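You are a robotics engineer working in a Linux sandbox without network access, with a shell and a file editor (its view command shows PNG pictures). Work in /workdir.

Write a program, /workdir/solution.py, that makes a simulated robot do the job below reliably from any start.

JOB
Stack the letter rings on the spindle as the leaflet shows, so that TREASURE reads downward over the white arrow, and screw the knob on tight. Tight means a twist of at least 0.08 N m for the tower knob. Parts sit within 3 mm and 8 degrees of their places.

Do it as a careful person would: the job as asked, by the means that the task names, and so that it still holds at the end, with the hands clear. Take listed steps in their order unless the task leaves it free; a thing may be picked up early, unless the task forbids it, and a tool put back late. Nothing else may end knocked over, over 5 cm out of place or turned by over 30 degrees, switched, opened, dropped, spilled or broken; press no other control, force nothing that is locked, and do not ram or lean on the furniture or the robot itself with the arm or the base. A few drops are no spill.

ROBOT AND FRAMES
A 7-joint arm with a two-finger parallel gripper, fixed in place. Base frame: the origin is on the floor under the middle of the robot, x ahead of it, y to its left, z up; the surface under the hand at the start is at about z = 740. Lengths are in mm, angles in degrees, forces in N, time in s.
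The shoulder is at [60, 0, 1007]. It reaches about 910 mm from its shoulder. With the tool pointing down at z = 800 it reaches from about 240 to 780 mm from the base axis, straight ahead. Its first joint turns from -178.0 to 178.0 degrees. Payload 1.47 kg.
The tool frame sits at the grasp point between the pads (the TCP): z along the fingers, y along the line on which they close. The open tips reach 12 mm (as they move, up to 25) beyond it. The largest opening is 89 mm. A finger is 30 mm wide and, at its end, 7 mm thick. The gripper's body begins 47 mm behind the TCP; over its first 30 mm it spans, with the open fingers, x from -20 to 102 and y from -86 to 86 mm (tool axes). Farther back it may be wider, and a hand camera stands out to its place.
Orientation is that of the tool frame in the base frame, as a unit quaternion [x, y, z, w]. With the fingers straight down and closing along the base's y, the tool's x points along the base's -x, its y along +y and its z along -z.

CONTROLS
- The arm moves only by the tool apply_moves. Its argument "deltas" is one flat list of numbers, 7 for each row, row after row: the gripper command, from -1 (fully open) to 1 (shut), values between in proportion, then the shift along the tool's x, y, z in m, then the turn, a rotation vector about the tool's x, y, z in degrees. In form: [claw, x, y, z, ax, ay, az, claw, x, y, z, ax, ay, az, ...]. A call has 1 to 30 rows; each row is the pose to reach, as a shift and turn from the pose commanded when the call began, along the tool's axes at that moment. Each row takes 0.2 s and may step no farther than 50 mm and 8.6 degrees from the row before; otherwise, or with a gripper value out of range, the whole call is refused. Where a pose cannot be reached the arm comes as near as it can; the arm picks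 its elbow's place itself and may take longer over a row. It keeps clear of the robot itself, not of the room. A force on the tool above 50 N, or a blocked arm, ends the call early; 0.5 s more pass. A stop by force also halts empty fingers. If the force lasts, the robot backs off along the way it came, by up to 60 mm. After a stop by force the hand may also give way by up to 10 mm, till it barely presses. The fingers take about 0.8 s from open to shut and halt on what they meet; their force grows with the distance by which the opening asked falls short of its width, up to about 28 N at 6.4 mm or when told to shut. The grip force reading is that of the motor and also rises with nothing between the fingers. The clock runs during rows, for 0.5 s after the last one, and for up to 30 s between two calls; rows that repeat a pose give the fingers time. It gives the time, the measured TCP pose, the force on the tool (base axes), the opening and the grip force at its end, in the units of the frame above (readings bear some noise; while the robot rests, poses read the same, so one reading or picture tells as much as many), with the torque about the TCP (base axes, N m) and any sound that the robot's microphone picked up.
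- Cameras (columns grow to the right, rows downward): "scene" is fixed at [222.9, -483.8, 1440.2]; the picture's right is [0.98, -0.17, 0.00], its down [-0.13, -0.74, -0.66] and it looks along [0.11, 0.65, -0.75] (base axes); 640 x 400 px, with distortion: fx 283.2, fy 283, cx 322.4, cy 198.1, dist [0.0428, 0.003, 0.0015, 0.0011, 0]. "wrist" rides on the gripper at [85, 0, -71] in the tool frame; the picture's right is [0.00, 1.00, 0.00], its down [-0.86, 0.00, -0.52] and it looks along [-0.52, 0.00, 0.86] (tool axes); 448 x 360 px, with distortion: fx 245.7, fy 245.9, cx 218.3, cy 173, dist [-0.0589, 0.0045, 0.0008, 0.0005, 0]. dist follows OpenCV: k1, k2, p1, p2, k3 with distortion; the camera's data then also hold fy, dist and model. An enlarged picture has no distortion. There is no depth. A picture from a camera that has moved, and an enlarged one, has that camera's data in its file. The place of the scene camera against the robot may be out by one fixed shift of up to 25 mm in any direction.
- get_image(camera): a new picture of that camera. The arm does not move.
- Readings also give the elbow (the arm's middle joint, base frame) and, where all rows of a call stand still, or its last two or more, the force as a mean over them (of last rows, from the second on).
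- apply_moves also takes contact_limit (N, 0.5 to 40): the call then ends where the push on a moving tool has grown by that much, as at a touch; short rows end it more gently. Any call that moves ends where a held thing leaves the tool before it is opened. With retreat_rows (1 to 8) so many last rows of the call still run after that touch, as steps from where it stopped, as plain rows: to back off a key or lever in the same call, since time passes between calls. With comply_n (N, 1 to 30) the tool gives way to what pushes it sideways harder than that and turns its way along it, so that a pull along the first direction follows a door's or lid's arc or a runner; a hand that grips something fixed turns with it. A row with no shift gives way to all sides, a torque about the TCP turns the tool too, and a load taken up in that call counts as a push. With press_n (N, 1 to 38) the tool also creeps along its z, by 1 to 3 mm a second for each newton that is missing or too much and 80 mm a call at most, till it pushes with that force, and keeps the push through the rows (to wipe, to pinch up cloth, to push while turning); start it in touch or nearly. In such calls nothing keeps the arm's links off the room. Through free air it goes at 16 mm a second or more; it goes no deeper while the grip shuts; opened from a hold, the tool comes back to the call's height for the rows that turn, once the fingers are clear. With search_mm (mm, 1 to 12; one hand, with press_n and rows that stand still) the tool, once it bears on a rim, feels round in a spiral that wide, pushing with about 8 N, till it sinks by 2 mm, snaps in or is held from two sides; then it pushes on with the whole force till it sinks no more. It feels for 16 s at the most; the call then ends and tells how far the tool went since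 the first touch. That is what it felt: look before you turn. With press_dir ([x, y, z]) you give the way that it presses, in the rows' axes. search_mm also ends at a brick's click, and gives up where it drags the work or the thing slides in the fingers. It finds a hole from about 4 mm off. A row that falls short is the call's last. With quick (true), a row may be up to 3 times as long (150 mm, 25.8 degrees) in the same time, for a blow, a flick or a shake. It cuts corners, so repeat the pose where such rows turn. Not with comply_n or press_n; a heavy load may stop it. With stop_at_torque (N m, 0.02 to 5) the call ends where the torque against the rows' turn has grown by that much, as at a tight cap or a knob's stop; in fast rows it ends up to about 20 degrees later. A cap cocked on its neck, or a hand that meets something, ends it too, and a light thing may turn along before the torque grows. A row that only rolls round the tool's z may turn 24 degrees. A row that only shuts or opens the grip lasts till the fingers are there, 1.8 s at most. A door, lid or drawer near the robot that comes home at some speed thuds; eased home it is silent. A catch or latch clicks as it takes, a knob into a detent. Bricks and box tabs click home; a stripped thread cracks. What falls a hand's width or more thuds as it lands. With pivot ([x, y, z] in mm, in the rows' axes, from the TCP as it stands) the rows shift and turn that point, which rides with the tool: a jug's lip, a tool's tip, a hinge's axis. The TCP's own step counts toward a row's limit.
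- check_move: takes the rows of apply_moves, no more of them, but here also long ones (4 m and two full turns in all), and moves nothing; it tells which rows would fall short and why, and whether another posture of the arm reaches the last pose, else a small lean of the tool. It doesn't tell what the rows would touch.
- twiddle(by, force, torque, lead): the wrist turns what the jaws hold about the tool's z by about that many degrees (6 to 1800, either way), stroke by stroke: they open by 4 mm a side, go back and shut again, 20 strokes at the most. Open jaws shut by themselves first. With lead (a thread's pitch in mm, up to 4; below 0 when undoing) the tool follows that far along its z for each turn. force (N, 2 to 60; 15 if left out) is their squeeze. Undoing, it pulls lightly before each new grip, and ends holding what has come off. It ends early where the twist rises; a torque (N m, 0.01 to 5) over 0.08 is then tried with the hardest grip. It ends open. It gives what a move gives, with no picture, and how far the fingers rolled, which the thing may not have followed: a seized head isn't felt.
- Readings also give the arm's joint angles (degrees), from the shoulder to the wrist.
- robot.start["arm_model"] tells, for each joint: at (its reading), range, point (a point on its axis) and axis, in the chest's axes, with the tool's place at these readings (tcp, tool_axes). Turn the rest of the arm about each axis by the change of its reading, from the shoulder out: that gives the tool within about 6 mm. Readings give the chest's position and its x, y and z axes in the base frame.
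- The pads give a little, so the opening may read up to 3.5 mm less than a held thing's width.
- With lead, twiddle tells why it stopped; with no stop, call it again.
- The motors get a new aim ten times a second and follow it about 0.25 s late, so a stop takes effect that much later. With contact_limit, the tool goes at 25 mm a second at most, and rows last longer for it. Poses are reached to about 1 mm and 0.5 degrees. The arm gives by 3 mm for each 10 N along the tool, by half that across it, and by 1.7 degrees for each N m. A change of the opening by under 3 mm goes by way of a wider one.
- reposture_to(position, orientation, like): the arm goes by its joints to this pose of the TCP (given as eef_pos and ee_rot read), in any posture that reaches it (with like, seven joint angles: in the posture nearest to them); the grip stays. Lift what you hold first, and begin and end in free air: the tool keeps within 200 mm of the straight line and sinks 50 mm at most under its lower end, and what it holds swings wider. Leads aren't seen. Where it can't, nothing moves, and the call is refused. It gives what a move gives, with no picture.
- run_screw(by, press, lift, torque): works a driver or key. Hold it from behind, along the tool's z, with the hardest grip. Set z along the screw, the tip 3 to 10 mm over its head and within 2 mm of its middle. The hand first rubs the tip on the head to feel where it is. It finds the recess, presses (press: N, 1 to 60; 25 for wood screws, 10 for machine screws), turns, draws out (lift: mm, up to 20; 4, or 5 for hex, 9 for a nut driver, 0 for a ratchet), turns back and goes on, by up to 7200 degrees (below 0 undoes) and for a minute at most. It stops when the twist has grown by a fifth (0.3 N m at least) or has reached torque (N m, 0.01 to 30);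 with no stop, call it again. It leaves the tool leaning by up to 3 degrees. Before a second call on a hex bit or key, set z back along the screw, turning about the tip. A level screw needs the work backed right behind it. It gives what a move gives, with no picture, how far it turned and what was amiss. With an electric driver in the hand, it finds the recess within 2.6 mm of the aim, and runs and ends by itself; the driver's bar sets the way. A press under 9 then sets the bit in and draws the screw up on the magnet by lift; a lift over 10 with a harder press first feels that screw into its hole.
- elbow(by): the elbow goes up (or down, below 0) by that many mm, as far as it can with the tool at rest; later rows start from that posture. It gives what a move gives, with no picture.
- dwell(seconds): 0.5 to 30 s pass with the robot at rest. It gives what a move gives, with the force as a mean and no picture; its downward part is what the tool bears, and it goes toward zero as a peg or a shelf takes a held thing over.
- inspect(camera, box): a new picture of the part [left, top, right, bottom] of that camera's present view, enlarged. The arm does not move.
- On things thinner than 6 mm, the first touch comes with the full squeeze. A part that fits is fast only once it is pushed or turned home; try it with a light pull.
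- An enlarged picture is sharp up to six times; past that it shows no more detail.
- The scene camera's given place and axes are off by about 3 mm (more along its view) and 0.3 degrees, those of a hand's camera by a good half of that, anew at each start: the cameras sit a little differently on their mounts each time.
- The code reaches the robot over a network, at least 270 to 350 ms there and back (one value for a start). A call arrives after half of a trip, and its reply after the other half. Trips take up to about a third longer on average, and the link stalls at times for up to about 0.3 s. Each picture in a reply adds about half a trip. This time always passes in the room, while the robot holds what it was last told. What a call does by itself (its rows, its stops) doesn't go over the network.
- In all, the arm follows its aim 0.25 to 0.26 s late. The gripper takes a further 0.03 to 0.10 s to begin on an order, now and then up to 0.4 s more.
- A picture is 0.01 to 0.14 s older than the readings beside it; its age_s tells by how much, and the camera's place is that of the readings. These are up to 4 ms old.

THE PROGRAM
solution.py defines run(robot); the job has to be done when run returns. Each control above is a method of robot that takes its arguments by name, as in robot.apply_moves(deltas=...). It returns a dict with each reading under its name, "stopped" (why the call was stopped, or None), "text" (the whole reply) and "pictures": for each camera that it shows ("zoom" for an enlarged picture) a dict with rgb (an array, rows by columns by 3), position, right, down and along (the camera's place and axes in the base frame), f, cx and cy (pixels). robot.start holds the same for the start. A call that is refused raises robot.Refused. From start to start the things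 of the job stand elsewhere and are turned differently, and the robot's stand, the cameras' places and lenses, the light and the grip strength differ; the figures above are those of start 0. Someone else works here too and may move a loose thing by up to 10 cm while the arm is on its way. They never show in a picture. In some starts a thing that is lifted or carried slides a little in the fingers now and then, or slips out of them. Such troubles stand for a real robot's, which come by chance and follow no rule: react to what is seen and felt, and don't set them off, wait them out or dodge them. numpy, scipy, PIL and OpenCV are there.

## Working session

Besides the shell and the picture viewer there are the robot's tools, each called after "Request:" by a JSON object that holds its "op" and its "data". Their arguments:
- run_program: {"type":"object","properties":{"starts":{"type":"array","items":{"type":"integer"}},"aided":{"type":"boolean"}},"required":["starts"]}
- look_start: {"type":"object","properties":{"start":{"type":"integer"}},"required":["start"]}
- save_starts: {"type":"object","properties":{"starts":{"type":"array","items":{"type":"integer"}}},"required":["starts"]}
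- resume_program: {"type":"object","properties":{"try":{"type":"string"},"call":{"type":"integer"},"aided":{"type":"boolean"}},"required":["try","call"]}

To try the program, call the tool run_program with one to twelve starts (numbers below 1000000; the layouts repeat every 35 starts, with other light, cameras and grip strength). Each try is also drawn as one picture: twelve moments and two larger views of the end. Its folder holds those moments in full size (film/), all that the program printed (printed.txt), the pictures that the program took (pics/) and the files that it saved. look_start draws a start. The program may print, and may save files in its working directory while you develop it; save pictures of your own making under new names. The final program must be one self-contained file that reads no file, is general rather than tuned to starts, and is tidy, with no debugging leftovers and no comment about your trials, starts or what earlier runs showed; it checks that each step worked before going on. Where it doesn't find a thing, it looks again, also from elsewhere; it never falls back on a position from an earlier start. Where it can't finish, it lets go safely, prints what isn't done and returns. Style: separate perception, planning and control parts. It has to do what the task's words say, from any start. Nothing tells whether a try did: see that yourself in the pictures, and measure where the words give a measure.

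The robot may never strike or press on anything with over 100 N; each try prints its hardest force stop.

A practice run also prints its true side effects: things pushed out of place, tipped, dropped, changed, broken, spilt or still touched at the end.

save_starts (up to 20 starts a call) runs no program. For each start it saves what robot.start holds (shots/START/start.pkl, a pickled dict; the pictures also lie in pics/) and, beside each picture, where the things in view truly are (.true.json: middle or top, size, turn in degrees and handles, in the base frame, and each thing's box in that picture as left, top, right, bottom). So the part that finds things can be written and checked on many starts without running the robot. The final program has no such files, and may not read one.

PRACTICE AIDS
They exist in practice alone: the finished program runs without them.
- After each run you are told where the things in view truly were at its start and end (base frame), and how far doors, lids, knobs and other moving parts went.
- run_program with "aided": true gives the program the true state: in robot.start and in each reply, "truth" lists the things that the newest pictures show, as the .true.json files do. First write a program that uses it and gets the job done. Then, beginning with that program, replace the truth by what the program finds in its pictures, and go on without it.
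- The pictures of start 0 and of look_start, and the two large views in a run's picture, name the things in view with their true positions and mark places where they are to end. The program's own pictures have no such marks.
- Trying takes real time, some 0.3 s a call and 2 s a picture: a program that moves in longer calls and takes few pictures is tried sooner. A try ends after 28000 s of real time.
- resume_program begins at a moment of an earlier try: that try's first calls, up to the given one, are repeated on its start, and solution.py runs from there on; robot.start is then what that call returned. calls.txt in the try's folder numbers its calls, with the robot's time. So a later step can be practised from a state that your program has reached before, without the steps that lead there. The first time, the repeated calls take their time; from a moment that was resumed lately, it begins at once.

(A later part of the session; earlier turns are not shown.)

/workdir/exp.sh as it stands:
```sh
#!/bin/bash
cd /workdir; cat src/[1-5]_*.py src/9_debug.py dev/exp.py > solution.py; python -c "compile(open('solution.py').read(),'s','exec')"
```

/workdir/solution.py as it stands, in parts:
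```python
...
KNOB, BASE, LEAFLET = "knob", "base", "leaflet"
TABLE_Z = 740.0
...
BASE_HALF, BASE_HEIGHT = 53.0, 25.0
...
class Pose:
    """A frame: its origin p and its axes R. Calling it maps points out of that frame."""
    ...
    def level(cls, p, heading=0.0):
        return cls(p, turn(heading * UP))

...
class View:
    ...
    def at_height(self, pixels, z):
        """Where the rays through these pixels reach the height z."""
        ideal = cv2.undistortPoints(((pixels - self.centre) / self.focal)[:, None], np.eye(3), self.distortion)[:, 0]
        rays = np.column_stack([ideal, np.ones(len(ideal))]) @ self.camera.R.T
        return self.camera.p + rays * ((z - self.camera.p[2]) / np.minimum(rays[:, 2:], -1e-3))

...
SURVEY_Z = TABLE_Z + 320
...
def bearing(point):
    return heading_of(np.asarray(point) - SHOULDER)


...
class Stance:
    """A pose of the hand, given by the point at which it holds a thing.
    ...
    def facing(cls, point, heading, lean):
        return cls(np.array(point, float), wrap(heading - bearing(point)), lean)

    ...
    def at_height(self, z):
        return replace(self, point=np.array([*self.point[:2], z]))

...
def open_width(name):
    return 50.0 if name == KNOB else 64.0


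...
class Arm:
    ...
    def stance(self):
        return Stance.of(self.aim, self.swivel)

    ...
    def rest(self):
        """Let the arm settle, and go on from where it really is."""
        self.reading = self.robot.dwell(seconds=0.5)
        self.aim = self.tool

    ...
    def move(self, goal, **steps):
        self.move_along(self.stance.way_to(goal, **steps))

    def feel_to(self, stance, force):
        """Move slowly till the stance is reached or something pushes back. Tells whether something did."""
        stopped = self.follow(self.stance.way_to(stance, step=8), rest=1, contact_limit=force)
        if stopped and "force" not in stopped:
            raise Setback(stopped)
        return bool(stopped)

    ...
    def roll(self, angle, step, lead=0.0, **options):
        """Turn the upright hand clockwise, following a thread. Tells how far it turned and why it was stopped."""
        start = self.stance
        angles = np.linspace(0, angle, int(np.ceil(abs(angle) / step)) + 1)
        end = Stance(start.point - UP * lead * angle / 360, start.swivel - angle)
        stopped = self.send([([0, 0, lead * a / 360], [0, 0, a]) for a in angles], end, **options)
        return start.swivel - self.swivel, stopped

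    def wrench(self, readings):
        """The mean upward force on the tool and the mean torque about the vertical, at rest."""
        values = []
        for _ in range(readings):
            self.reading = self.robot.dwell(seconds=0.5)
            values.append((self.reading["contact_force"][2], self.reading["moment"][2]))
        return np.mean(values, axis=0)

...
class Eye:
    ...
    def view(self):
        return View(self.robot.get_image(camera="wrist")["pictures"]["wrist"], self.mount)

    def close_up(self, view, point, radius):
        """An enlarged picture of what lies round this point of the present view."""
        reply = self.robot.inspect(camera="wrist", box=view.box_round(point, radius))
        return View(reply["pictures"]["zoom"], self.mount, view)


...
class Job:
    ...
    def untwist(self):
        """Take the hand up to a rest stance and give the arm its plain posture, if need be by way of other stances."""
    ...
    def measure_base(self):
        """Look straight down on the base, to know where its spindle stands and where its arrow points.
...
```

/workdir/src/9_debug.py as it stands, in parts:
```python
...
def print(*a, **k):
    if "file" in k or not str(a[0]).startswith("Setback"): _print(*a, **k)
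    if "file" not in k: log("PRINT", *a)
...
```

```bash
cd /workdir && cat src/3_planning.py
```

```text
# =====================================================================================================================
# Planning
# =====================================================================================================================

SHOULDER = np.array([60.0, 0.0, 1007.0])
WRIST_BACK, WRIST_ASIDE = 247.0, 76.0  # the wrist's centre, from the TCP
STRETCH_RANGE = (215.0, 645.0)  # from the shoulder to the wrist's centre
SWIVEL_LIMIT = 160.0
STROKE_SWIVEL = 140.0  # a stroke on the knob leads from this swivel to its opposite
FOREARM_LENGTH, FOREARM_RADIUS = 330.0, 50.0
FOREARM_BULGE = 65.0  # toward the wrist, the forearm swings out to one side by this much
WRIST_BEND_LEAST = -40.0  # with the sixth joint farther over, the arm hardly finds back to its plain posture

# With this lean the spindle passes between the gripper's body and its camera, so a ring can be lowered all the way.
LEAN = 40.0
LEANS = (LEAN, 30.0, 20.0, 0.0)
DEEP_LEANS = (38.0, 52.0)
UPRIGHT_DEPTH = 62.0  # how far below the spindle's top a hand with less lean can hold a ring's middle
LEAN_RANGE = (-30.0, 60.0)  # beyond these the camera or the gripper's body comes too near the table
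TRAVEL_Z = TABLE_Z + BASE_HEIGHT + SPINDLE_TOP + 25
SURVEY_Z = TABLE_Z + 320
CARRY_Z = TABLE_Z + 50  # what is carried clears the loose things and has not far to fall
WIDE_OPEN = 88.9


@dataclass
class Scene:
    """What is known of the things. A thing that is held, stacked or lost is not among the loose ones."""

    loose: dict = field(default_factory=dict)
    base: Pose = None
    leaflet: Pose = None
    order: list = field(default_factory=list)
    stacked: int = 0
    vacated: list = field(default_factory=list)

    def has(self, name):
        return {BASE: self.base, LEAFLET: self.leaflet}.get(name, self.loose.get(name)) is not None

    def seat(self, name):
        """Where this ring is to end: at its level on the spindle, with its letter of the word over the arrow."""
        level = self.order.index(name)
        letter = RINGS[name][1].index(WORD[-1 - level])
        return self.base * Pose.level(UP * RING_HEIGHT * (level + 0.5), -letter * LETTER_PITCH)

    def on_spindle(self, pose):
        return self.base is not None and level_distance(pose.p, self.base.p) < 6

    def hides(self, eye, point):
        """Whether the line of sight to this point ends on the leaflet or well beyond its edge."""
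        if self.leaflet is None:
            return False
        back, side, up = self.leaflet.inverse()(np.linspace(point, eye, 60)).T
        covered = (back > LEAFLET_SLOPE * up) & (np.abs(side) < LEAFLET_HALF) & (up < LEAFLET_HEIGHT)
        return back[0] > 80 or covered.any()

    def is_deep(self, name):
        """Whether this ring's seat lies so far down the spindle that the hand has to lean fully."""
        return self.seat(name).p[2] < self.base.p[2] + SPINDLE_TOP - UPRIGHT_DEPTH

    def is_seated(self, name, ring, tolerance):
        seat = self.seat(name)
        return (self.on_spindle(ring) and abs(ring.p[2] - seat.p[2]) < 3
                and abs(wrap(ring.heading - seat.heading)) < tolerance)

    def lies_well(self, name):
        """Whether this loose thing is face up, flat on the table or on the spindle."""
        pose = self.loose[name]
        if self.on_spindle(pose):
            return pose.tilt < 30
        return pose.tilt < 8 and pose.p[2] < TABLE_Z + size_of(name)[1] / 2 + 3

    def room_for(self, name):
        """Free places on the table, the handiest first: where things have lain, and halfway between things."""
        others = [pose.p for other, pose in self.loose.items() if other != name]
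        known = [*others, self.loose[name].p, *self.vacated]
        places = []
        for place in ((a + b) / 2 for a, b in itertools.combinations_with_replacement(known, 2)):
            room = min([level_distance(place, self.base.p) - 50, *(level_distance(place, p) for p in others)])
            if room > 70:
                places.append((abs(level_distance(place, SHOULDER) - 460) / 2 - min(room, 130), place))
        return [place for place, in best_first(places)]


def bearing(point):
    return heading_of(np.asarray(point) - SHOULDER)


def round_shoulder(radius, heading, z):
    return SHOULDER * [1, 1, 0] + toward(heading) * radius + UP * z


@dataclass(frozen=True)
class Stance:
    """A pose of the hand, given by the point at which it holds a thing.

    swivel is the heading of the camera's side against the direction away from the shoulder, and
    lean is how far the fingers point to that side instead of straight down."""

    point: np.ndarray
    swivel: float = 0.0
    lean: float = 0.0

    @classmethod
    def facing(cls, point, heading, lean):
        return cls(np.array(point, float), wrap(heading - bearing(point)), lean)

    @classmethod
    def of(cls, tool, swivel_near):
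        heading = heading_of(np.cross(UP, tool.R[:, 1]))
        lean = float(np.degrees(np.arctan2(tool.R[2, 0], -tool.R[2, 2])))
        point = tool(cls.grip_offset(lean))
        return cls(point, swivel_near + wrap(heading - bearing(point) - swivel_near), lean)

    @staticmethod
    def grip_offset(lean):
        return np.array([-11 * np.clip(lean / 20, -1, 1), 0, 18.5 + abs(lean) / LEAN])

    @property
    def heading(self):
        return bearing(self.point) + self.swivel

    @property
    def tool(self):
        axes = turn(self.heading * UP) @ turn([0, -self.lean, 0]) @ np.diag([1.0, -1.0, -1.0])
        return Pose(self.point - axes @ self.grip_offset(self.lean), axes)

    def at_height(self, z):
        return replace(self, point=np.array([*self.point[:2], z]))

    def holding_at(self, offset, name):
        """This stance, shifted to hold its point at that place of the tool's frame, with the fingers above the table.

        Also tells by how much the fingers had to be raised."""
        point = self.point + self.tool.R @ (self.grip_offset(self.lean) - offset)
        tips = Stance.facing(point, self.heading, self.lean).tool(hand_points(2 * size_of(name)[0]))[:, 2].min()
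        raised = max(0.0, TABLE_Z + 1.2 - tips)
        return Stance.facing(point + UP * raised, self.heading, self.lean), raised

    def way_to(self, other, step=35.0, angle_step=7.0):
        """The stances on the way to another one, along an arc round the shoulder."""
        ends = np.array([[level_distance(s.point, SHOULDER), bearing(s.point), s.point[2], s.swivel, s.lean]
                         for s in (self, other)])
        radius, sweep, rise, swivel, lean = ends[1] - ends[0]
        length = np.linalg.norm([radius, np.radians(sweep) * ends[:, 0].max(), rise])
        count = int(np.ceil(max(length / step, np.hypot(sweep + swivel, lean) / angle_step, 1)))
        return [Stance(round_shoulder(*v[:3]), *v[3:]) for v in np.linspace(*ends, count + 1)[1:]]


def ways_through(stances, **steps):
    return [s for a, b in zip(stances, stances[1:]) for s in a.way_to(b, **steps)]


def strokes_at(stance):
    """The stances of winding the wrist back and of one stroke on the knob."""
    return ways_through([stance, replace(stance, swivel=STROKE_SWIVEL), replace(stance, swivel=-STROKE_SWIVEL)])


def open_width(name):
    return 50.0 if name == KNOB else 64.0


@functools.cache
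def hand_points(opening):
    """Points that fill the hand and the wrist, in the tool's frame."""
    gap = opening / 2
    tip = np.interp(opening, [30, 48, 64, 89], [24.6, 22.9, 19.9, 12.0])
    halves = [((-15, 15), (gap, gap + 8), (tip - 20, tip), 5), ((-15, 15), (gap, gap + 20), (-20, tip - 20), 10),
              ((-20, 20), (0, 84), (-80, -22), 10), ((-38, 38), (0, 52), (-150, -47), 12),
              ((-56, -32), (0, 17), (-121, -85), 12), ((72, 107), (0, 22), (-100, -66), 10),
              ((35, 85), (0, 8), (-130, -85), 10), ((-60, 60), (0, 60), (-310, -150), 30)]
    points = np.vstack([np.stack(np.meshgrid(*[np.linspace(a, b, int(np.ceil((b - a) / step)) + 1) for a, b in spans]),
                                 axis=-1).reshape(-1, 3) for *spans, step in halves])
    return np.vstack([points, points * [1, -1, 1]])


def stretch(tool):
    """The distance from the shoulder to the wrist's centre that this tool pose needs."""
    span = (tool([0, 0, -WRIST_BACK]) - SHOULDER) @ tool.R
    return float(np.hypot(span[2], np.hypot(span[0], span[1]) - WRIST_ASIDE))


class Kinematics:
    """The arm's joints. They follow the hand by the least motion, so a posture depends on the way that led to it."""

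    def __init__(self, start):
        model, chest = start["arm_model"], Pose(start["chest position"], np.transpose(start["chest axes"]))
        self.given, self.limits = np.array(model["at"]), np.array(model["range"])
        self.limits[5, 0] = max(self.limits[5, 0], WRIST_BEND_LEAST)
        self.points, self.axes = chest(model["point"]), np.array(model["axis"]) @ chest.R.T
        self.tool = chest * Pose(model["tcp"], np.transpose(model["tool_axes"]))

    def links(self, joints):
        """The tool's pose in this posture, and a point and the direction of each joint's axis."""
        turns = turn(self.axes * (joints - self.given)[:, None])
        frame, points, axes = Pose([0, 0, 0]), [], []
        for point, axis, R in zip(self.points, self.axes, turns):
            points.append(frame(point))
            axes.append(frame.R @ axis)
            frame = frame * Pose(point - R @ point, R)
        return frame * self.tool, np.array(points), np.array(axes)

    def step(self, joints, goal):
        """The posture that takes the tool to a nearby pose; None if it strains."""
        for _ in range(12):
            tool, points, axes = self.links(joints)
            error = np.r_[(goal.p - tool.p) / 1000, Rotation.from_matrix(goal.R @ tool.R.T).as_rotvec()]
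            if np.linalg.norm(error) < 2e-3:
                return joints
            effect = np.vstack([np.cross(axes, tool.p - points).T / 1000, axes.T])
            change = np.degrees(effect.T @ np.linalg.solve(effect @ effect.T + 1e-4 * np.eye(6), error))
            joints = joints + change * min(1, 15 / np.abs(change).max())
        return None

    def forearm(self, joints):
        """The middles of balls that cover the elbow and the forearm."""
        _, points, axes = self.links(joints)
        core = np.linspace(points[4], points[4] - FOREARM_LENGTH * axes[4], 9)
        elbow = np.linspace(points[3] - FOREARM_RADIUS * axes[3], points[3] + FOREARM_RADIUS * axes[3], 3)
        return np.vstack([core, core[:5] - FOREARM_BULGE * axes[5], elbow])

    def spare(self, joints):
        return np.minimum(joints - self.limits[:, 0], self.limits[:, 1] - joints).min()


def rest_stance(point, sweep=0.0, swivel=0.0):
    """A stance high above the table, on this point's side, at which the arm may change its posture."""
    return Stance(round_shoulder(450, bearing(point) + sweep, SURVEY_Z), swivel)


def rest_posture(stance):
    """The plain posture, with the elbow up, at a rest stance."""
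    return np.array([bearing(stance.point), -5.5, 0.0, 105.0, 0.0, 80.5, 0.0])


class Planner:
    """Chooses grips and ways that are in the arm's reach and clear of the things in the scene."""

    def __init__(self, scene, kinematics):
        self.scene, self.kinematics = scene, kinematics
        self.tried = []

    def clearance(self, points, target=None):
        """The room to spare round these points, leaving out the target: a loose thing, or the base with its spindle."""
        scene = self.scene

        def from_cylinder(axis, radius, top):
            return np.maximum(np.hypot(*(points[:, :2] - axis[:2]).T) - radius, points[:, 2] - top).min()

        rooms = [from_cylinder(pose.p, size_of(name)[0], pose.p[2] + half_height(name, pose.tilt)) - 2
                 for name, pose in scene.loose.items() if name != target and not scene.on_spindle(pose)]
        if scene.base is not None and target != BASE:
            local, foot = scene.base.inverse()(points), scene.base.p
            rooms += [np.maximum(np.abs(local[:, :2]).max(axis=1) - BASE_HALF, local[:, 2]).min() - 2.5,
                      from_cylinder(foot, RING_RADIUS, foot[2] + scene.stacked * RING_HEIGHT) - 5,
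                      from_cylinder(foot, SPINDLE_RADIUS, foot[2] + SPINDLE_TOP) - 9]
        if scene.leaflet is not None:
            back, side, up = scene.leaflet.inverse()(points).T
            front = (LEAFLET_SLOPE * up - back) / np.hypot(1, LEAFLET_SLOPE)
            beside = np.minimum(np.abs(side) - LEAFLET_HALF, front + 80)
            rooms.append(np.max([front, beside, up - LEAFLET_HEIGHT], axis=0).min() - 10)
        return min(rooms, default=np.inf)

    def joints_allow(self, joints, way):
        """Whether, from this posture on, the joints stay off their limits and the forearm clear along this way."""
        least = min(8.0, self.kinematics.spare(joints) - 1)
        for stance in way:
            joints = self.kinematics.step(joints, stance.tool)
            if joints is None:
                return False
            forearm = self.kinematics.forearm(joints)
            room = min(self.clearance(forearm), forearm[:, 2].min() - TABLE_Z - 10)
            if self.kinematics.spare(joints) < least or room < FOREARM_RADIUS:
                return False
        return True

    def cost(self, stances, opening=WIDE_OPEN, target=None):
        """How awkward the worst of these stances is; infinite where one is out of reach or touches something."""
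        worst = 0.0
        for stance in stances:
            tool = stance.tool
            reach = stretch(tool)
            spare = min(reach - STRETCH_RANGE[0], STRETCH_RANGE[1] - reach)
            if spare < 0 or abs(stance.swivel) > SWIVEL_LIMIT:
                return np.inf
            room = self.clearance(tool(hand_points(opening)), target)
            if room < 0:
                return np.inf
            worst = max(worst, 3 * np.exp(-spare / 20) + 4 * np.exp(-room / 5) + (stance.swivel / 130) ** 4)
        return worst

    def column_cost(self, stance, name):
        """The cost of coming straight down to this stance from the height of travel."""
        at_spindle = self.scene.on_spindle(Pose(stance.point))
        heights = np.linspace(stance.point[2], TRAVEL_Z, 2 if at_spindle else 12)
        return self.cost(map(stance.at_height, heights), open_width(name), BASE if at_spindle else name)

    def grip_cost(self, grip, name):
        failures = sum(level_distance(s.point, grip.point) < 15 and abs(s.swivel - grip.swivel) < 20 for s in self.tried)
        return self.column_cost(grip, name) + 8 * failures

    def high_way(self, start, goal):
        """The stances of a free way between two stances at or above the height of travel, or None."""
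        bearings = (bearing(start.point) + bearing(goal.point)) / 2
        hubs = [Stance(round_shoulder(500, bearings, z), (start.swivel + goal.swivel) / 2, 20.0)
                for z in (TRAVEL_Z, SURVEY_Z)]
        for corners in ([start, goal], *([start, hub, goal] for hub in hubs)):
            way = ways_through(corners)
            if self.cost(replace(s, swivel=np.clip(s.swivel, -SWIVEL_LIMIT, SWIVEL_LIMIT)) for s in way) < np.inf:
                return way
        return None

    def route(self, start, goal, load=None):
        """The stances of a free way that ends at or above the goal, or None.

        The named load is kept low over the table till something is in its way."""
        first, last = (s.at_height(max(s.point[2], TRAVEL_Z)) for s in (start, goal))
        way = self.high_way(first, last)
        if way is None:
            return None
        way, low = [first, *way], 0
        if load and start.point[2] < CARRY_Z + 1:
            low = len(list(itertools.takewhile(lambda s: self.carries_low(s, load), way)))
        if low == len(way) and goal.point[2] < CARRY_Z:
            return ways_through([start, *(s.at_height(CARRY_Z) for s in way)])
        while low and self.column_cost(way[low - 1].at_height(CARRY_Z), load) == np.inf:
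            low -= 1
        return ways_through([start, *(s.at_height(CARRY_Z) for s in way[:low]), *way[max(low - 1, 0):]])

    def carries_low(self, stance, load):
        stance = stance.at_height(CARRY_Z)
        points = stance.tool(hand_points(open_width(load)))
        return (level_distance(stance.point, self.scene.base.p) > 115 and self.clearance(points, load) > 8
                and stretch(stance.tool) > STRETCH_RANGE[0])

    def way_down(self, start, goal, load=None):
        """All stances of the route and of the descent to a low goal, or None."""
        way = self.route(start, goal, load)
        return way and way + way[-1].way_to(goal)

    def whole_way(self, start, name, grip, release):
        """All stances from the start, over the grip, to the release; None if a part of the way isn't free."""
        stops = [grip, release]
        if self.scene.on_spindle(Pose(release.point)) and not self.scene.on_spindle(Pose(grip.point)):
            stops.insert(1, self.base_view(release))
        way = [start]
        for stop in stops:
            part = self.way_down(way[-1], stop, None if stop is grip else name)
            if part is None:
                return None
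            way += part
        if name == KNOB and len(stops) > 2:
            return way[1:] + strokes_at(release)
        return way[1:]

    def stroke_way(self, start, grip):
        """All stances from the start to a grip on the started knob and through a stroke, or None."""
        way = self.way_down(start, grip)
        return way and way + strokes_at(grip)

    def grips(self, name, leans):
        """The ways to take hold of a loose thing, as (cost, stance)."""
        thing = self.scene.loose[name]
        headings = np.arange(0.0, 360.0, 15.0) if name == KNOB else thing.heading + RING_FLATS
        for lean in leans:
            for heading in headings:
                grip = Stance.facing(thing.p, heading, lean)
                cost = self.grip_cost(grip, name)
                if cost < np.inf:
                    yield cost, grip

    def ring_moves(self, name):
        """(grip, release) stances that take a ring to its seat, the best first; then those to a handier place.

        Where no grip allows the whole turn, the release comes as near as it can and leaves the rest to a new grip."""
        ring, seat = self.scene.loose[name], self.scene.seat(name)
        release_cost = functools.cache(lambda swivel, lean: self.column_cost(Stance(seat.p, swivel, lean), name))
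        moves = []
        for grip_cost, grip in self.grips(name, (LEAN,) if self.scene.is_deep(name) else LEANS):
            exact = Stance.facing(seat.p, grip.heading + seat.heading - ring.heading, grip.lean).swivel
            for swivel in (exact, *np.arange(-150.0, 151.0, 15.0)):
                left = 0 if swivel == exact else 4 + abs(wrap(swivel - exact)) / 30
                cost = grip_cost + release_cost(swivel, grip.lean) + left + abs(swivel - grip.swivel) / 400
                moves.append((cost, grip, Stance(seat.p, swivel, grip.lean)))
        yield from best_first(moves)[:30]
        if not self.scene.on_spindle(ring):
            yield from self.moves_aside(name)

    def knob_moves(self):
        """(grip, release) stances that take the knob to the spindle with an upright hand, or to a handier place."""
        top = Stance(self.scene.base([0, 0, SPINDLE_TOP + KNOB_HEIGHT / 2]))
        yield from best_first([(cost, grip, top) for cost, grip in self.grips(KNOB, (0.0,))])
        yield from self.moves_aside(KNOB)

    def moves_aside(self, name):
        return self.moves_to_table(name, [(cost, grip, 0.0, 0.0) for cost, grip in self.grips(name, LEANS)])

    def righting_moves(self, name):
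        """(grip, release) stances that lay a fallen thing face up; one that is face down is first stood on its edge.

        Then those that take it, much as it lies, to a handier place."""
        tilt = self.scene.loose[name].tilt
        for slants in ((0,), (30, -30)) if tilt < 105 else ((90, -90),):
            yield from self.tipping_moves(name, slants)
        yield from self.tipping_moves(name, (90, -90) if tilt < 135 else (180,))

    def tipping_moves(self, name, slants):
        """(grip, release) stances that set a thing down with its top slanted by one of these angles."""
        thing, (least, most) = self.scene.loose[name], LEAN_RANGE
        face, grips = thing.R[:, 2], []
        for heading, slant in itertools.product(heading_of(face) + np.arange(0.0, 360.0, 15.0), slants):
            tip = wrap(np.degrees(np.arctan2(face @ toward(heading), face[2])) - slant)
            if abs(face @ toward(heading + 90)) > 0.14 or abs(tip) > 105:
                continue
            tip = np.clip(tip, least - most, most - least)
            ends = max(least, least - tip), min(most, most - tip)
            leans = np.linspace(*ends, 1 + int((ends[1] - ends[0]) / 14))
            for lean, along, depth in itertools.product(leans, (-11, -6, 0, 6, 10), (20.5, 24)):
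                grip, raised = Stance.facing(thing.p, heading, lean).holding_at([along, 0, depth], name)
                if raised < 2.5:
                    cost = self.grip_cost(grip, name) + raised / 2 + abs(along) / 30 + depth / 5
                    grips.append((cost, grip, tip, slant))
        return self.moves_to_table(name, grips)

    def moves_to_table(self, name, grips):
        """(grip, release) stances that set a thing down at a handy place.

        Each choice of grips gives its cost, its stance, the change of the hand's lean and the thing's slant after it."""
        middle, places = self.scene.loose[name].p, self.scene.room_for(name)[:4]

        def release_of(grip, tip, slant, place, swivel):
            point = np.array([*place[:2], TABLE_Z + half_height(name, slant)])
            return Stance(point, swivel, grip.lean + tip).holding_at(grip.tool.inverse()(middle), name)

        choices = sorted(((cost + release_of(*choice, middle, 0.0)[1] / 2, *choice) for cost, *choice in grips),
                         key=lambda choice: choice[0])
        moves = []
        for cost, grip, tip, slant in choices[:6]:
            for (rank, place), swivel in itertools.product(enumerate(places), (-90.0, -45.0, 0.0, 45.0, 90.0)):
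                release, _ = release_of(grip, tip, slant, place, swivel)
                regrip = self.column_cost(replace(release, lean=grip.lean), name) if abs(slant) == 90 else 0.0
                moves.append((cost + self.column_cost(release, name) + regrip + rank / 5, grip, release))
        return best_first(moves)[:30]

    def base_view(self, release):
        """A stance near this release from which the base shows beyond what the hand holds."""
        for share in (1.0, 0.6, 0.3, 0.0):
            heading = bearing(release.point) + share * release.swivel
            stance = Stance.facing(release.point - toward(heading) * (25 + 1.5 * release.lean), heading, release.lean)
            if self.cost([stance.at_height(TRAVEL_Z)]) < np.inf:
                break
        return stance.at_height(TRAVEL_Z)

    def views_of(self, point, swivel_now=0.0):
        """Stances that show this point from close above, the easiest first."""
        stances = [Stance(np.array([*point[:2], TRAVEL_Z]), swivel, lean)
                   for lean in (LEAN, 25.0, 0.0) for swivel in (swivel_now, 0.0, -45.0, 45.0, -90.0, 90.0)]
        return [s for s, in best_first([(self.cost([s]) + (LEAN - s.lean) / 20 + abs(s.swivel - swivel_now) / 90, s)
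                                        for s in stances])]

    def calibration_views(self, point):
        """Stances that show this point from different sides, heights and leans."""
        stances = [Stance(np.array([*point[:2], z]), swivel, lean) for z, swivel, lean in (
            (TRAVEL_Z, -85, LEAN), (SURVEY_Z, -50, 20), (TRAVEL_Z, 0, 0), (SURVEY_Z, 50, 20), (TRAVEL_Z, 85, LEAN))]
        return [s for s in stances if self.cost([s]) < np.inf]

    def views_round(self, point):
        """Stances that show this point aslant: from the left, from the front or the back, and from the right."""
        frame = Pose.level([*point[:2], TRAVEL_Z], bearing(point))
        flank, front = ((-70, LEAN), (-70, 25.0), (0, 15.0), (40, 0.0)), ((-160, 50.0), (-160, 35.0), (60, 0.0))
        sides = [[Stance.facing(frame([ahead, left, 0]), frame.heading, lean) for ahead, lean in choices]
                 for left, choices in ((140, flank), (0, front), (-140, flank))]
        return [free[0] for free in ([s for s in side if self.cost([s]) < np.inf] for side in sides) if free]

    def survey_views(self, middle):
        """Stances that show the table round this point: first the usual part of it, then farther afield."""
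        views = ((480, 0, 60), (480, -18, 38), (480, 18, 38), (420, 0, 20), (520, 0, 68), (580, -35, 45), (580, 35, 45),
                 (420, 40, 25), (420, -40, 25), (500, -65, 45), (500, 65, 45), (520, 25, 68), (520, -25, 68))
        stances = [Stance(round_shoulder(radius, bearing(middle) + sweep, SURVEY_Z), 0.0, lean)
                   for radius, sweep, lean in views]
        return [s for s in stances if self.cost([s]) < np.inf]


def best_first(options):
    """The options of finite cost, sorted and without their cost."""
    return [option[1:] for option in sorted(options, key=lambda option: option[0]) if option[0] < np.inf]
```

```bash
cd /workdir && cat src/9_debug.py | head -70; cp dev/exp.py dev/exp_prev.py; cat > dev/exp.py <<'E'


def run(robot):
    """Checker, not the solution: side view of a finished tower, then a trial twist on the knob."""
    job = Job(robot)
    arm = job.arm
    bases = [(594, 198, -94), (644, 200, -89), (596, 301, -92), (644, -51, -92), (596, -201, -91), (595, 100, -90), (596, -100, -93), (646, -149, -91)]
    b = min(bases, key=lambda b: abs(bearing([b[0], b[1], 0]) - bearing(arm.stance.point)))
    print("base", b)
    job.scene.base = Pose.level([b[0], b[1], TABLE_Z + BASE_HEIGHT], b[2] - 90)
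    job.untwist()
    st = Stance.facing([b[0] - 95, b[1], 815], 0, 62)
    arm.move(st.at_height(SURVEY_Z - 60))
    arm.move(st, step=20)
    arm.rest()
    v = job.eye.view()
    job.eye.close_up(v, np.array([b[0] - 24, b[1], 822.0]), 85)
    arm.move(st.at_height(SURVEY_Z - 60))
    job.untwist()
    grip = Stance(np.array([b[0], b[1], 881.0]), 0.0)
    arm.width = open_width(KNOB)
    arm.move(grip.at_height(940))
    arm.feel_to(grip, 5)
    arm.grip(0.0)
    print("opening", arm.opening, "rest", arm.wrench(6))
    arm.move(arm.stance.at_height(arm.stance.point[2] - 2.5))
    for i in range(30):
        arm.roll(0.6, 0.6)
        w = arm.wrench(8)
        print(f"roll {0.6 * (i + 1):.1f} torque {w[1]:.3f} fz {w[0]:.1f}")
        if w[1] > 0.10:
            break
    arm.grip(50.0)
    arm.move(grip.at_height(960))
E
cat src/[1-5]_*.py dev/exp.py > solution.py
```

```text
# ---------------- development only
import time, pickle, sys, json
_q = open('q.txt', 'w', buffering=1)
np.set_printoptions(precision=1, suppress=True, linewidth=200)
_log = open("log.txt", "w", buffering=1)
class Spy:
    def __init__(s, robot):
        s.r = robot; s.start = robot.start; s.Refused = robot.Refused; s.n = 0; s.t = 0; s.t0 = time.time(); s.truth = {}
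    def __getattr__(s, name):
        f = getattr(s.r, name)
        def call(**kw):
            s.n += 1
            try: r = f(**kw)
            except s.Refused as e:
                log("REFUSED", name, e); raise
            if "t" in r:
                s.t = r["t"]
                _q.write(json.dumps([s.n, name, r["t"], r["joint angles"], r["elbow"], r["eef_pos"], r["ee_rot"], len(kw.get("deltas", [])) // 7, r["contact_force"], r["opening"]]) + "\n")
            if "the tool went since the first touch" in r: log("SEARCH", r["the tool went since the first touch"])
            if r.get("stopped"): log("STOP", r["stopped"][:70], r.get("eef_pos"), r.get("contact_force"), r.get("moment"), r.get("opening"))
            for k in r:
                if "sound" in k or "heard" in k or "microph" in k: log("SOUND", k, r[k])
            if "leant" in r.get("text", ""): log("STOP LEANT", [l for l in r["text"].split("\n") if "leant" in l])
            if name in ("reposture_to", "elbow"): log("POSTURE", name, r["joint angles"], r["text"].split("\n")[-1][:60])
            if name == "check_move" and "short" in r["text"]: log("CHECK", r["text"][:160])
            if name == "get_image" and "truth" in r: s.truth = r["truth"]
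            if r.get("pictures"): s.pic = s.n
            return r
        return call
def log(*a):
    print(f"[{SPY.n} t{SPY.t:.0f} w{time.time()-SPY.t0:.0f}]", *a, file=_log)
def show(v):
    if isinstance(v, Pose): return f"P{v.p} h{v.heading:.1f} t{v.tilt:.1f}"
    if isinstance(v, Stance): return f"S{v.point} s{v.swivel:.0f} l{v.lean:.0f}"
    if isinstance(v, (tuple, list)): return "(" + ", ".join(map(show, v[:8])) + ")"
    if isinstance(v, View): return ""
    if isinstance(v, float): return f"{v:.3f}"
    if isinstance(v, np.ndarray): return np.array2string(v, precision=2)
    return str(v)
def near(p):
    T = [(np.linalg.norm(np.array(t["centre"]) - p), t) for t in (SPY.truth or []) if "base" not in t["name"]]
    if not T: return ""
    d, t = min(T, key=lambda x: x[0])
    return f"TRUE {t['centre']} h{wrap(t['yaw']-90):.0f} t{t['tilt']}" if d < 25 else ""
def trace(owner, name, args=()):
    f = getattr(owner, name) if not isinstance(owner, dict) else owner[name]
    def g(*a, **k):
        r = f(*a, **k)
        extra = near(r.p) if isinstance(r, Pose) else ""
        if name == "read_base": extra = str([(t["centre"], wrap(t["yaw"]-90)) for t in SPY.truth if "base" in t["name"]] or "")
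        log(name, *[show(a[i]) for i in args if i < len(a)], "->", show(r), extra)
        return r
    if isinstance(owner, dict): owner[name] = g
    else: setattr(owner, name, g)
for n, a in (("read_ring", (1,)), ("read_knob", (1,)), ("read_base", ()), ("read_leaflet", ()), ("read_fallen", (1,)), ("calibrate_mount", (0,))): trace(globals(), n, a)
for n, a in (("choose", ()), ("take", (1,)), ("holds", ()), ("lower_ring", (1,)), ("find_shaft", ()), ("stack_rings", (1,)), ("examine", (1, 2)), ("knob_in_hand", ()), ("resists_pull", (1,)), ("stance_to_seat", ())): trace(Job, n, a)
_pd = Arm.press_down
def _press(self, force, **o):
    z = self.stance.point; _pd(self, force, **o); log("press", o, z, "->", self.stance.point, self.reading["contact_force"])
Arm.press_down = _press
for n, a in (("roll", (1,)), ("wrench", ())): trace(Arm, n, a)
_miss = Arm.miss
def _m(self, stance):
    r = _miss(self, stance)
    if r > 6: log("MISS", f"{r:.1f}", show(stance))
    return r
Arm.miss = _m
_ta = Job.torque_after
```

Request:
{"op": "resume_program", "data": {"try": "031_start100", "call": 415}}

```text
start 100: the program ran to its end; ended at 1205 s after 294 calls; force stops 0; side effects: none; picture: runs/032_start100/film.png
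truly, at the start (base frame, mm): letter ring middle [662.0, 330.0, 746.0], turned -176.0 degrees; letter ring middle [466.0, 233.0, 746.0], turned -78.0 degrees; letter ring middle [511.0, -41.0, 746.0], turned -50.0 degrees; letter ring middle [571.0, 468.0, 746.0], turned -101.0 degrees; letter ring middle [705.0, 192.0, 746.0], turned 42.0 degrees; letter ring middle [659.0, 38.0, 746.0], turned 83.0 degrees; letter ring middle [549.0, 331.0, 746.0], turned 95.0 degrees; letter ring middle [697.0, 414.0, 746.0], turned -95.0 degrees; tower knob middle [485.0, 80.0, 749.0], turned 139.0 degrees; code tower base middle [595.0, 200.0, 811.0], turned -90.0 degrees
truly, at the end (base frame, mm): letter ring middle [598.0, 201.0, 772.0], turned -94.0 degrees; letter ring middle [597.0, 201.0, 785.0], turned -93.0 degrees; letter ring middle [597.0, 201.0, 798.0], turned -93.0 degrees; letter ring middle [598.0, 201.0, 811.0], turned -93.0 degrees; letter ring middle [598.0, 201.0, 824.0], turned -93.0 degrees; letter ring middle [598.0, 201.0, 837.0], turned -93.0 degrees; letter ring middle [560.0, 336.0, 746.0], turned 95.0 degrees; letter ring middle [697.0, 414.0, 746.0], turned -95.0 degrees; tower knob middle [485.0, 80.0, 749.0], turned 139.0 degrees; code tower base middle [598.0, 201.0, 811.0], turned -93.0 degrees; leaflet middle [859.0, 229.0, 873.0], turned -92.0 degrees
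base (644, 200, -89)
opening 0.2 rest [-0.01666667 -0.00666667]
roll 0.6 torque 0.004 fz 0.2
roll 1.2 torque -0.005 fz 0.3
roll 1.8 torque 0.005 fz 0.1
roll 2.4 torque -0.010 fz 0.0
roll 3.0 torque -0.006 fz 0.2
roll 3.6 torque 0.000 fz -0.1
roll 4.2 torque 0.000 fz -0.2
roll 4.8 torque 0.001 fz -0.4
roll 5.4 torque -0.005 fz 0.2
roll 6.0 torque -0.005 fz -0.1
roll 6.6 torque 0.004 fz 0.0
roll 7.2 torque 0.007 fz -0.1
roll 7.8 torque -0.003 fz 0.3
roll 8.4 torque -0.000 fz 0.1
roll 9.0 torque 0.003 fz -0.0
roll 9.6 torque -0.011 fz -0.1
roll 10.2 torque 0.006 fz -0.1
roll 10.8 torque 0.001 fz -0.2
roll 11.4 torque 0.013 fz -0.1
roll 12.0 torque 0.001 fz -0.2
roll 12.6 torque -0.003 fz 0.1
roll 13.2 torque -0.012 fz -0.0
roll 13.8 torque -0.001 fz -0.1
roll 14.4 torque 0.013 fz 0.0
roll 15.0 torque 0.005 fz -0.2
roll 15.6 torque -0.003 fz 0.1
roll 16.2 torque -0.005 fz 0.1
roll 16.8 torque -0.004 fz 0.1
roll 17.4 torque -0.019 fz 0.0
roll 18.0 torque -0.002 fz -0.2
```

```bash
cd /workdir && cp dev/final_031.py solution.py; ls runs/032_start100 runs/032_start100/film runs/032_start100/pics; head -8 runs/032_start100/calls.txt; wc -l runs/032_start100/calls.txt; sed -n '410,422p' runs/032_start100/calls.txt; echo; sed -n '255,300p' runs/031_start100/calls.txt | tr '\n' ';'
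```

```text
runs/032_start100:
calls.txt
film
film.png
pics
printed.txt
solution.py

runs/032_start100/film:
00_0s.png
01_38s.png
02_88s.png
03_132s.png
04_200s.png
05_280s.png
06_431s.png
07_607s.png
08_787s.png
09_923s.png
10_1078s.png
11_1205s.png

runs/032_start100/pics:
472_wrist.json
472_wrist.png
473_zoom.json
473_zoom.png
1 0.2 s get_image
2 8.9 s apply_moves
3 10.6 s apply_moves
4 11.0 s get_image
5 16.1 s inspect
6 17.4 s inspect
7 18.8 s inspect
8 20.4 s inspect
709 runs/032_start100/calls.txt
410 791.1 s dwell
411 792.5 s dwell
412 793.8 s dwell
413 796.3 s apply_moves
414 797.9 s apply_moves
415 801.4 s apply_moves
416 803.3 s apply_moves
417 807.2 s reposture_to
418 808.5 s dwell
419 811.8 s apply_moves
420 815.0 s apply_moves
421 816.4 s dwell
422 816.7 s get_image

255 498.5 s apply_moves;256 501.2 s apply_moves;257 501.6 s get_image;258 502.1 s inspect;259 502.8 s inspect;260 508.3 s apply_moves;261 509.7 s dwell;262 510.0 s get_image;263 510.5 s inspect;264 512.5 s apply_moves;265 518.6 s apply_moves;266 520.0 s dwell;267 520.3 s get_image;268 520.8 s inspect;269 522.8 s apply_moves;270 525.1 s apply_moves;271 527.0 s apply_moves;272 531.3 s apply_moves;273 531.7 s get_image;274 532.2 s inspect;275 534.7 s apply_moves;276 536.0 s dwell;277 536.3 s get_image;278 536.9 s inspect;279 539.4 s apply_moves;280 541.2 s apply_moves;281 543.0 s apply_moves;282 544.4 s apply_moves;283 546.0 s apply_moves;284 547.7 s apply_moves;285 549.4 s apply_moves;286 549.7 s get_image;287 550.2 s inspect;288 550.9 s inspect;289 555.3 s apply_moves;290 555.6 s get_image;291 556.2 s inspect;292 559.3 s apply_moves;293 559.6 s get_image;294 560.1 s inspect;295 563.0 s apply_moves;296 563.3 s get_image;297 563.8 s inspect;298 566.7 s apply_moves;299 567.0 s get_image;300 567.5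 s inspect;
```

View /workdir/runs/032_start100/film.png

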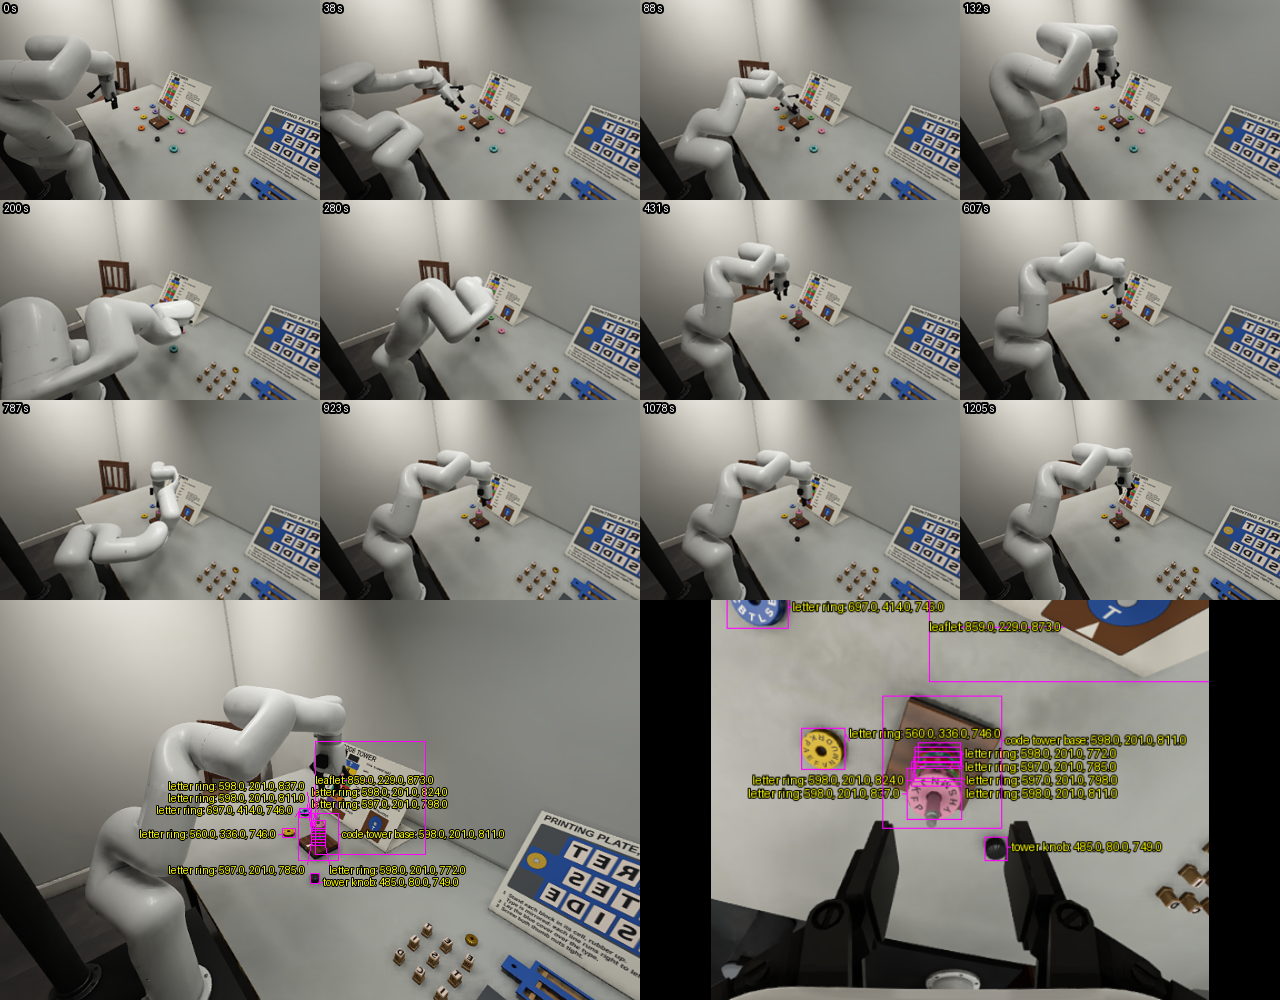

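```bash
cd /workdir && sed -n 70,120p src/9_debug.py; cat > dev/exp.py <<'E'


_withdraw = Job.withdraw
def _checked(self):
    """Checker, not the solution: side view of the finished tower, then a trial twist on the knob."""
    _withdraw(self)
    arm, base = self.arm, self.scene.base
    try:
        self.tower_checked = False
        self.measure_base()
        base = self.scene.base
        self.untwist()
        st = Stance.facing([base.p[0] - 85, base.p[1], 815], 0, 60)
        arm.move(st.at_height(SURVEY_Z - 80))
        arm.move(st, step=20)
        arm.rest()
        self.eye.close_up(self.eye.view(), np.array([base.p[0] - 24, base.p[1], 818.0]), 80)
        arm.move(st.at_height(SURVEY_Z - 80))
        self.untwist()
        grip = Stance(np.array([base.p[0], base.p[1], 881.0]), 0.0)
        arm.width = open_width(KNOB)
        arm.move(grip.at_height(940))
        arm.feel_to(grip, 5)
        arm.grip(0.0)
        arm.move(arm.stance.at_height(arm.stance.point[2] - 2.5))
        curve = [arm.wrench(4)[1]]
        for i in range(14):
            arm.roll(1.0, 1.0)
            curve.append(arm.wrench(4)[1])
            if curve[-1] > 0.10:
                break
        print("CHECK twist per degree:", " ".join(f"{c:.2f}" for c in curve))
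        arm.grip(50.0)
        arm.move(grip.at_height(960))
    except (Setback, self.robot.Refused) as e:
        print("CHECK failed", e)
Job.withdraw = _checked
E
./exp.sh; tail -5 solution.py
```

```text
_ta = Job.torque_after
def _after(self, angle):
    r = _ta(self, angle)
    if SPY.truth:
        self.eye.view(); log("torque_after", angle, f"{r:.3f} screwed {self.screwed:.0f}", [(t["name"][:12], t["centre"][2], t["yaw"]) for t in SPY.truth if "knob" in t["name"] or "base" in t["name"] or t["centre"][2] > 860])
    else: log("torque_after", angle, f"{r:.3f} screwed {self.screwed:.0f}")
    return r
Job.torque_after = _after
_print = print
def print(*a, **k):
    if "file" in k or not str(a[0]).startswith("Setback"): _print(*a, **k)
    if "file" not in k: log("PRINT", *a)
def run(robot):
    global SPY
    SPY = Spy(robot)
    Job(SPY).run()
    log("END")
        arm.grip(50.0)
        arm.move(grip.at_height(960))
    except (Setback, self.robot.Refused) as e:
        print("CHECK failed", e)
Job.withdraw = _checked
```

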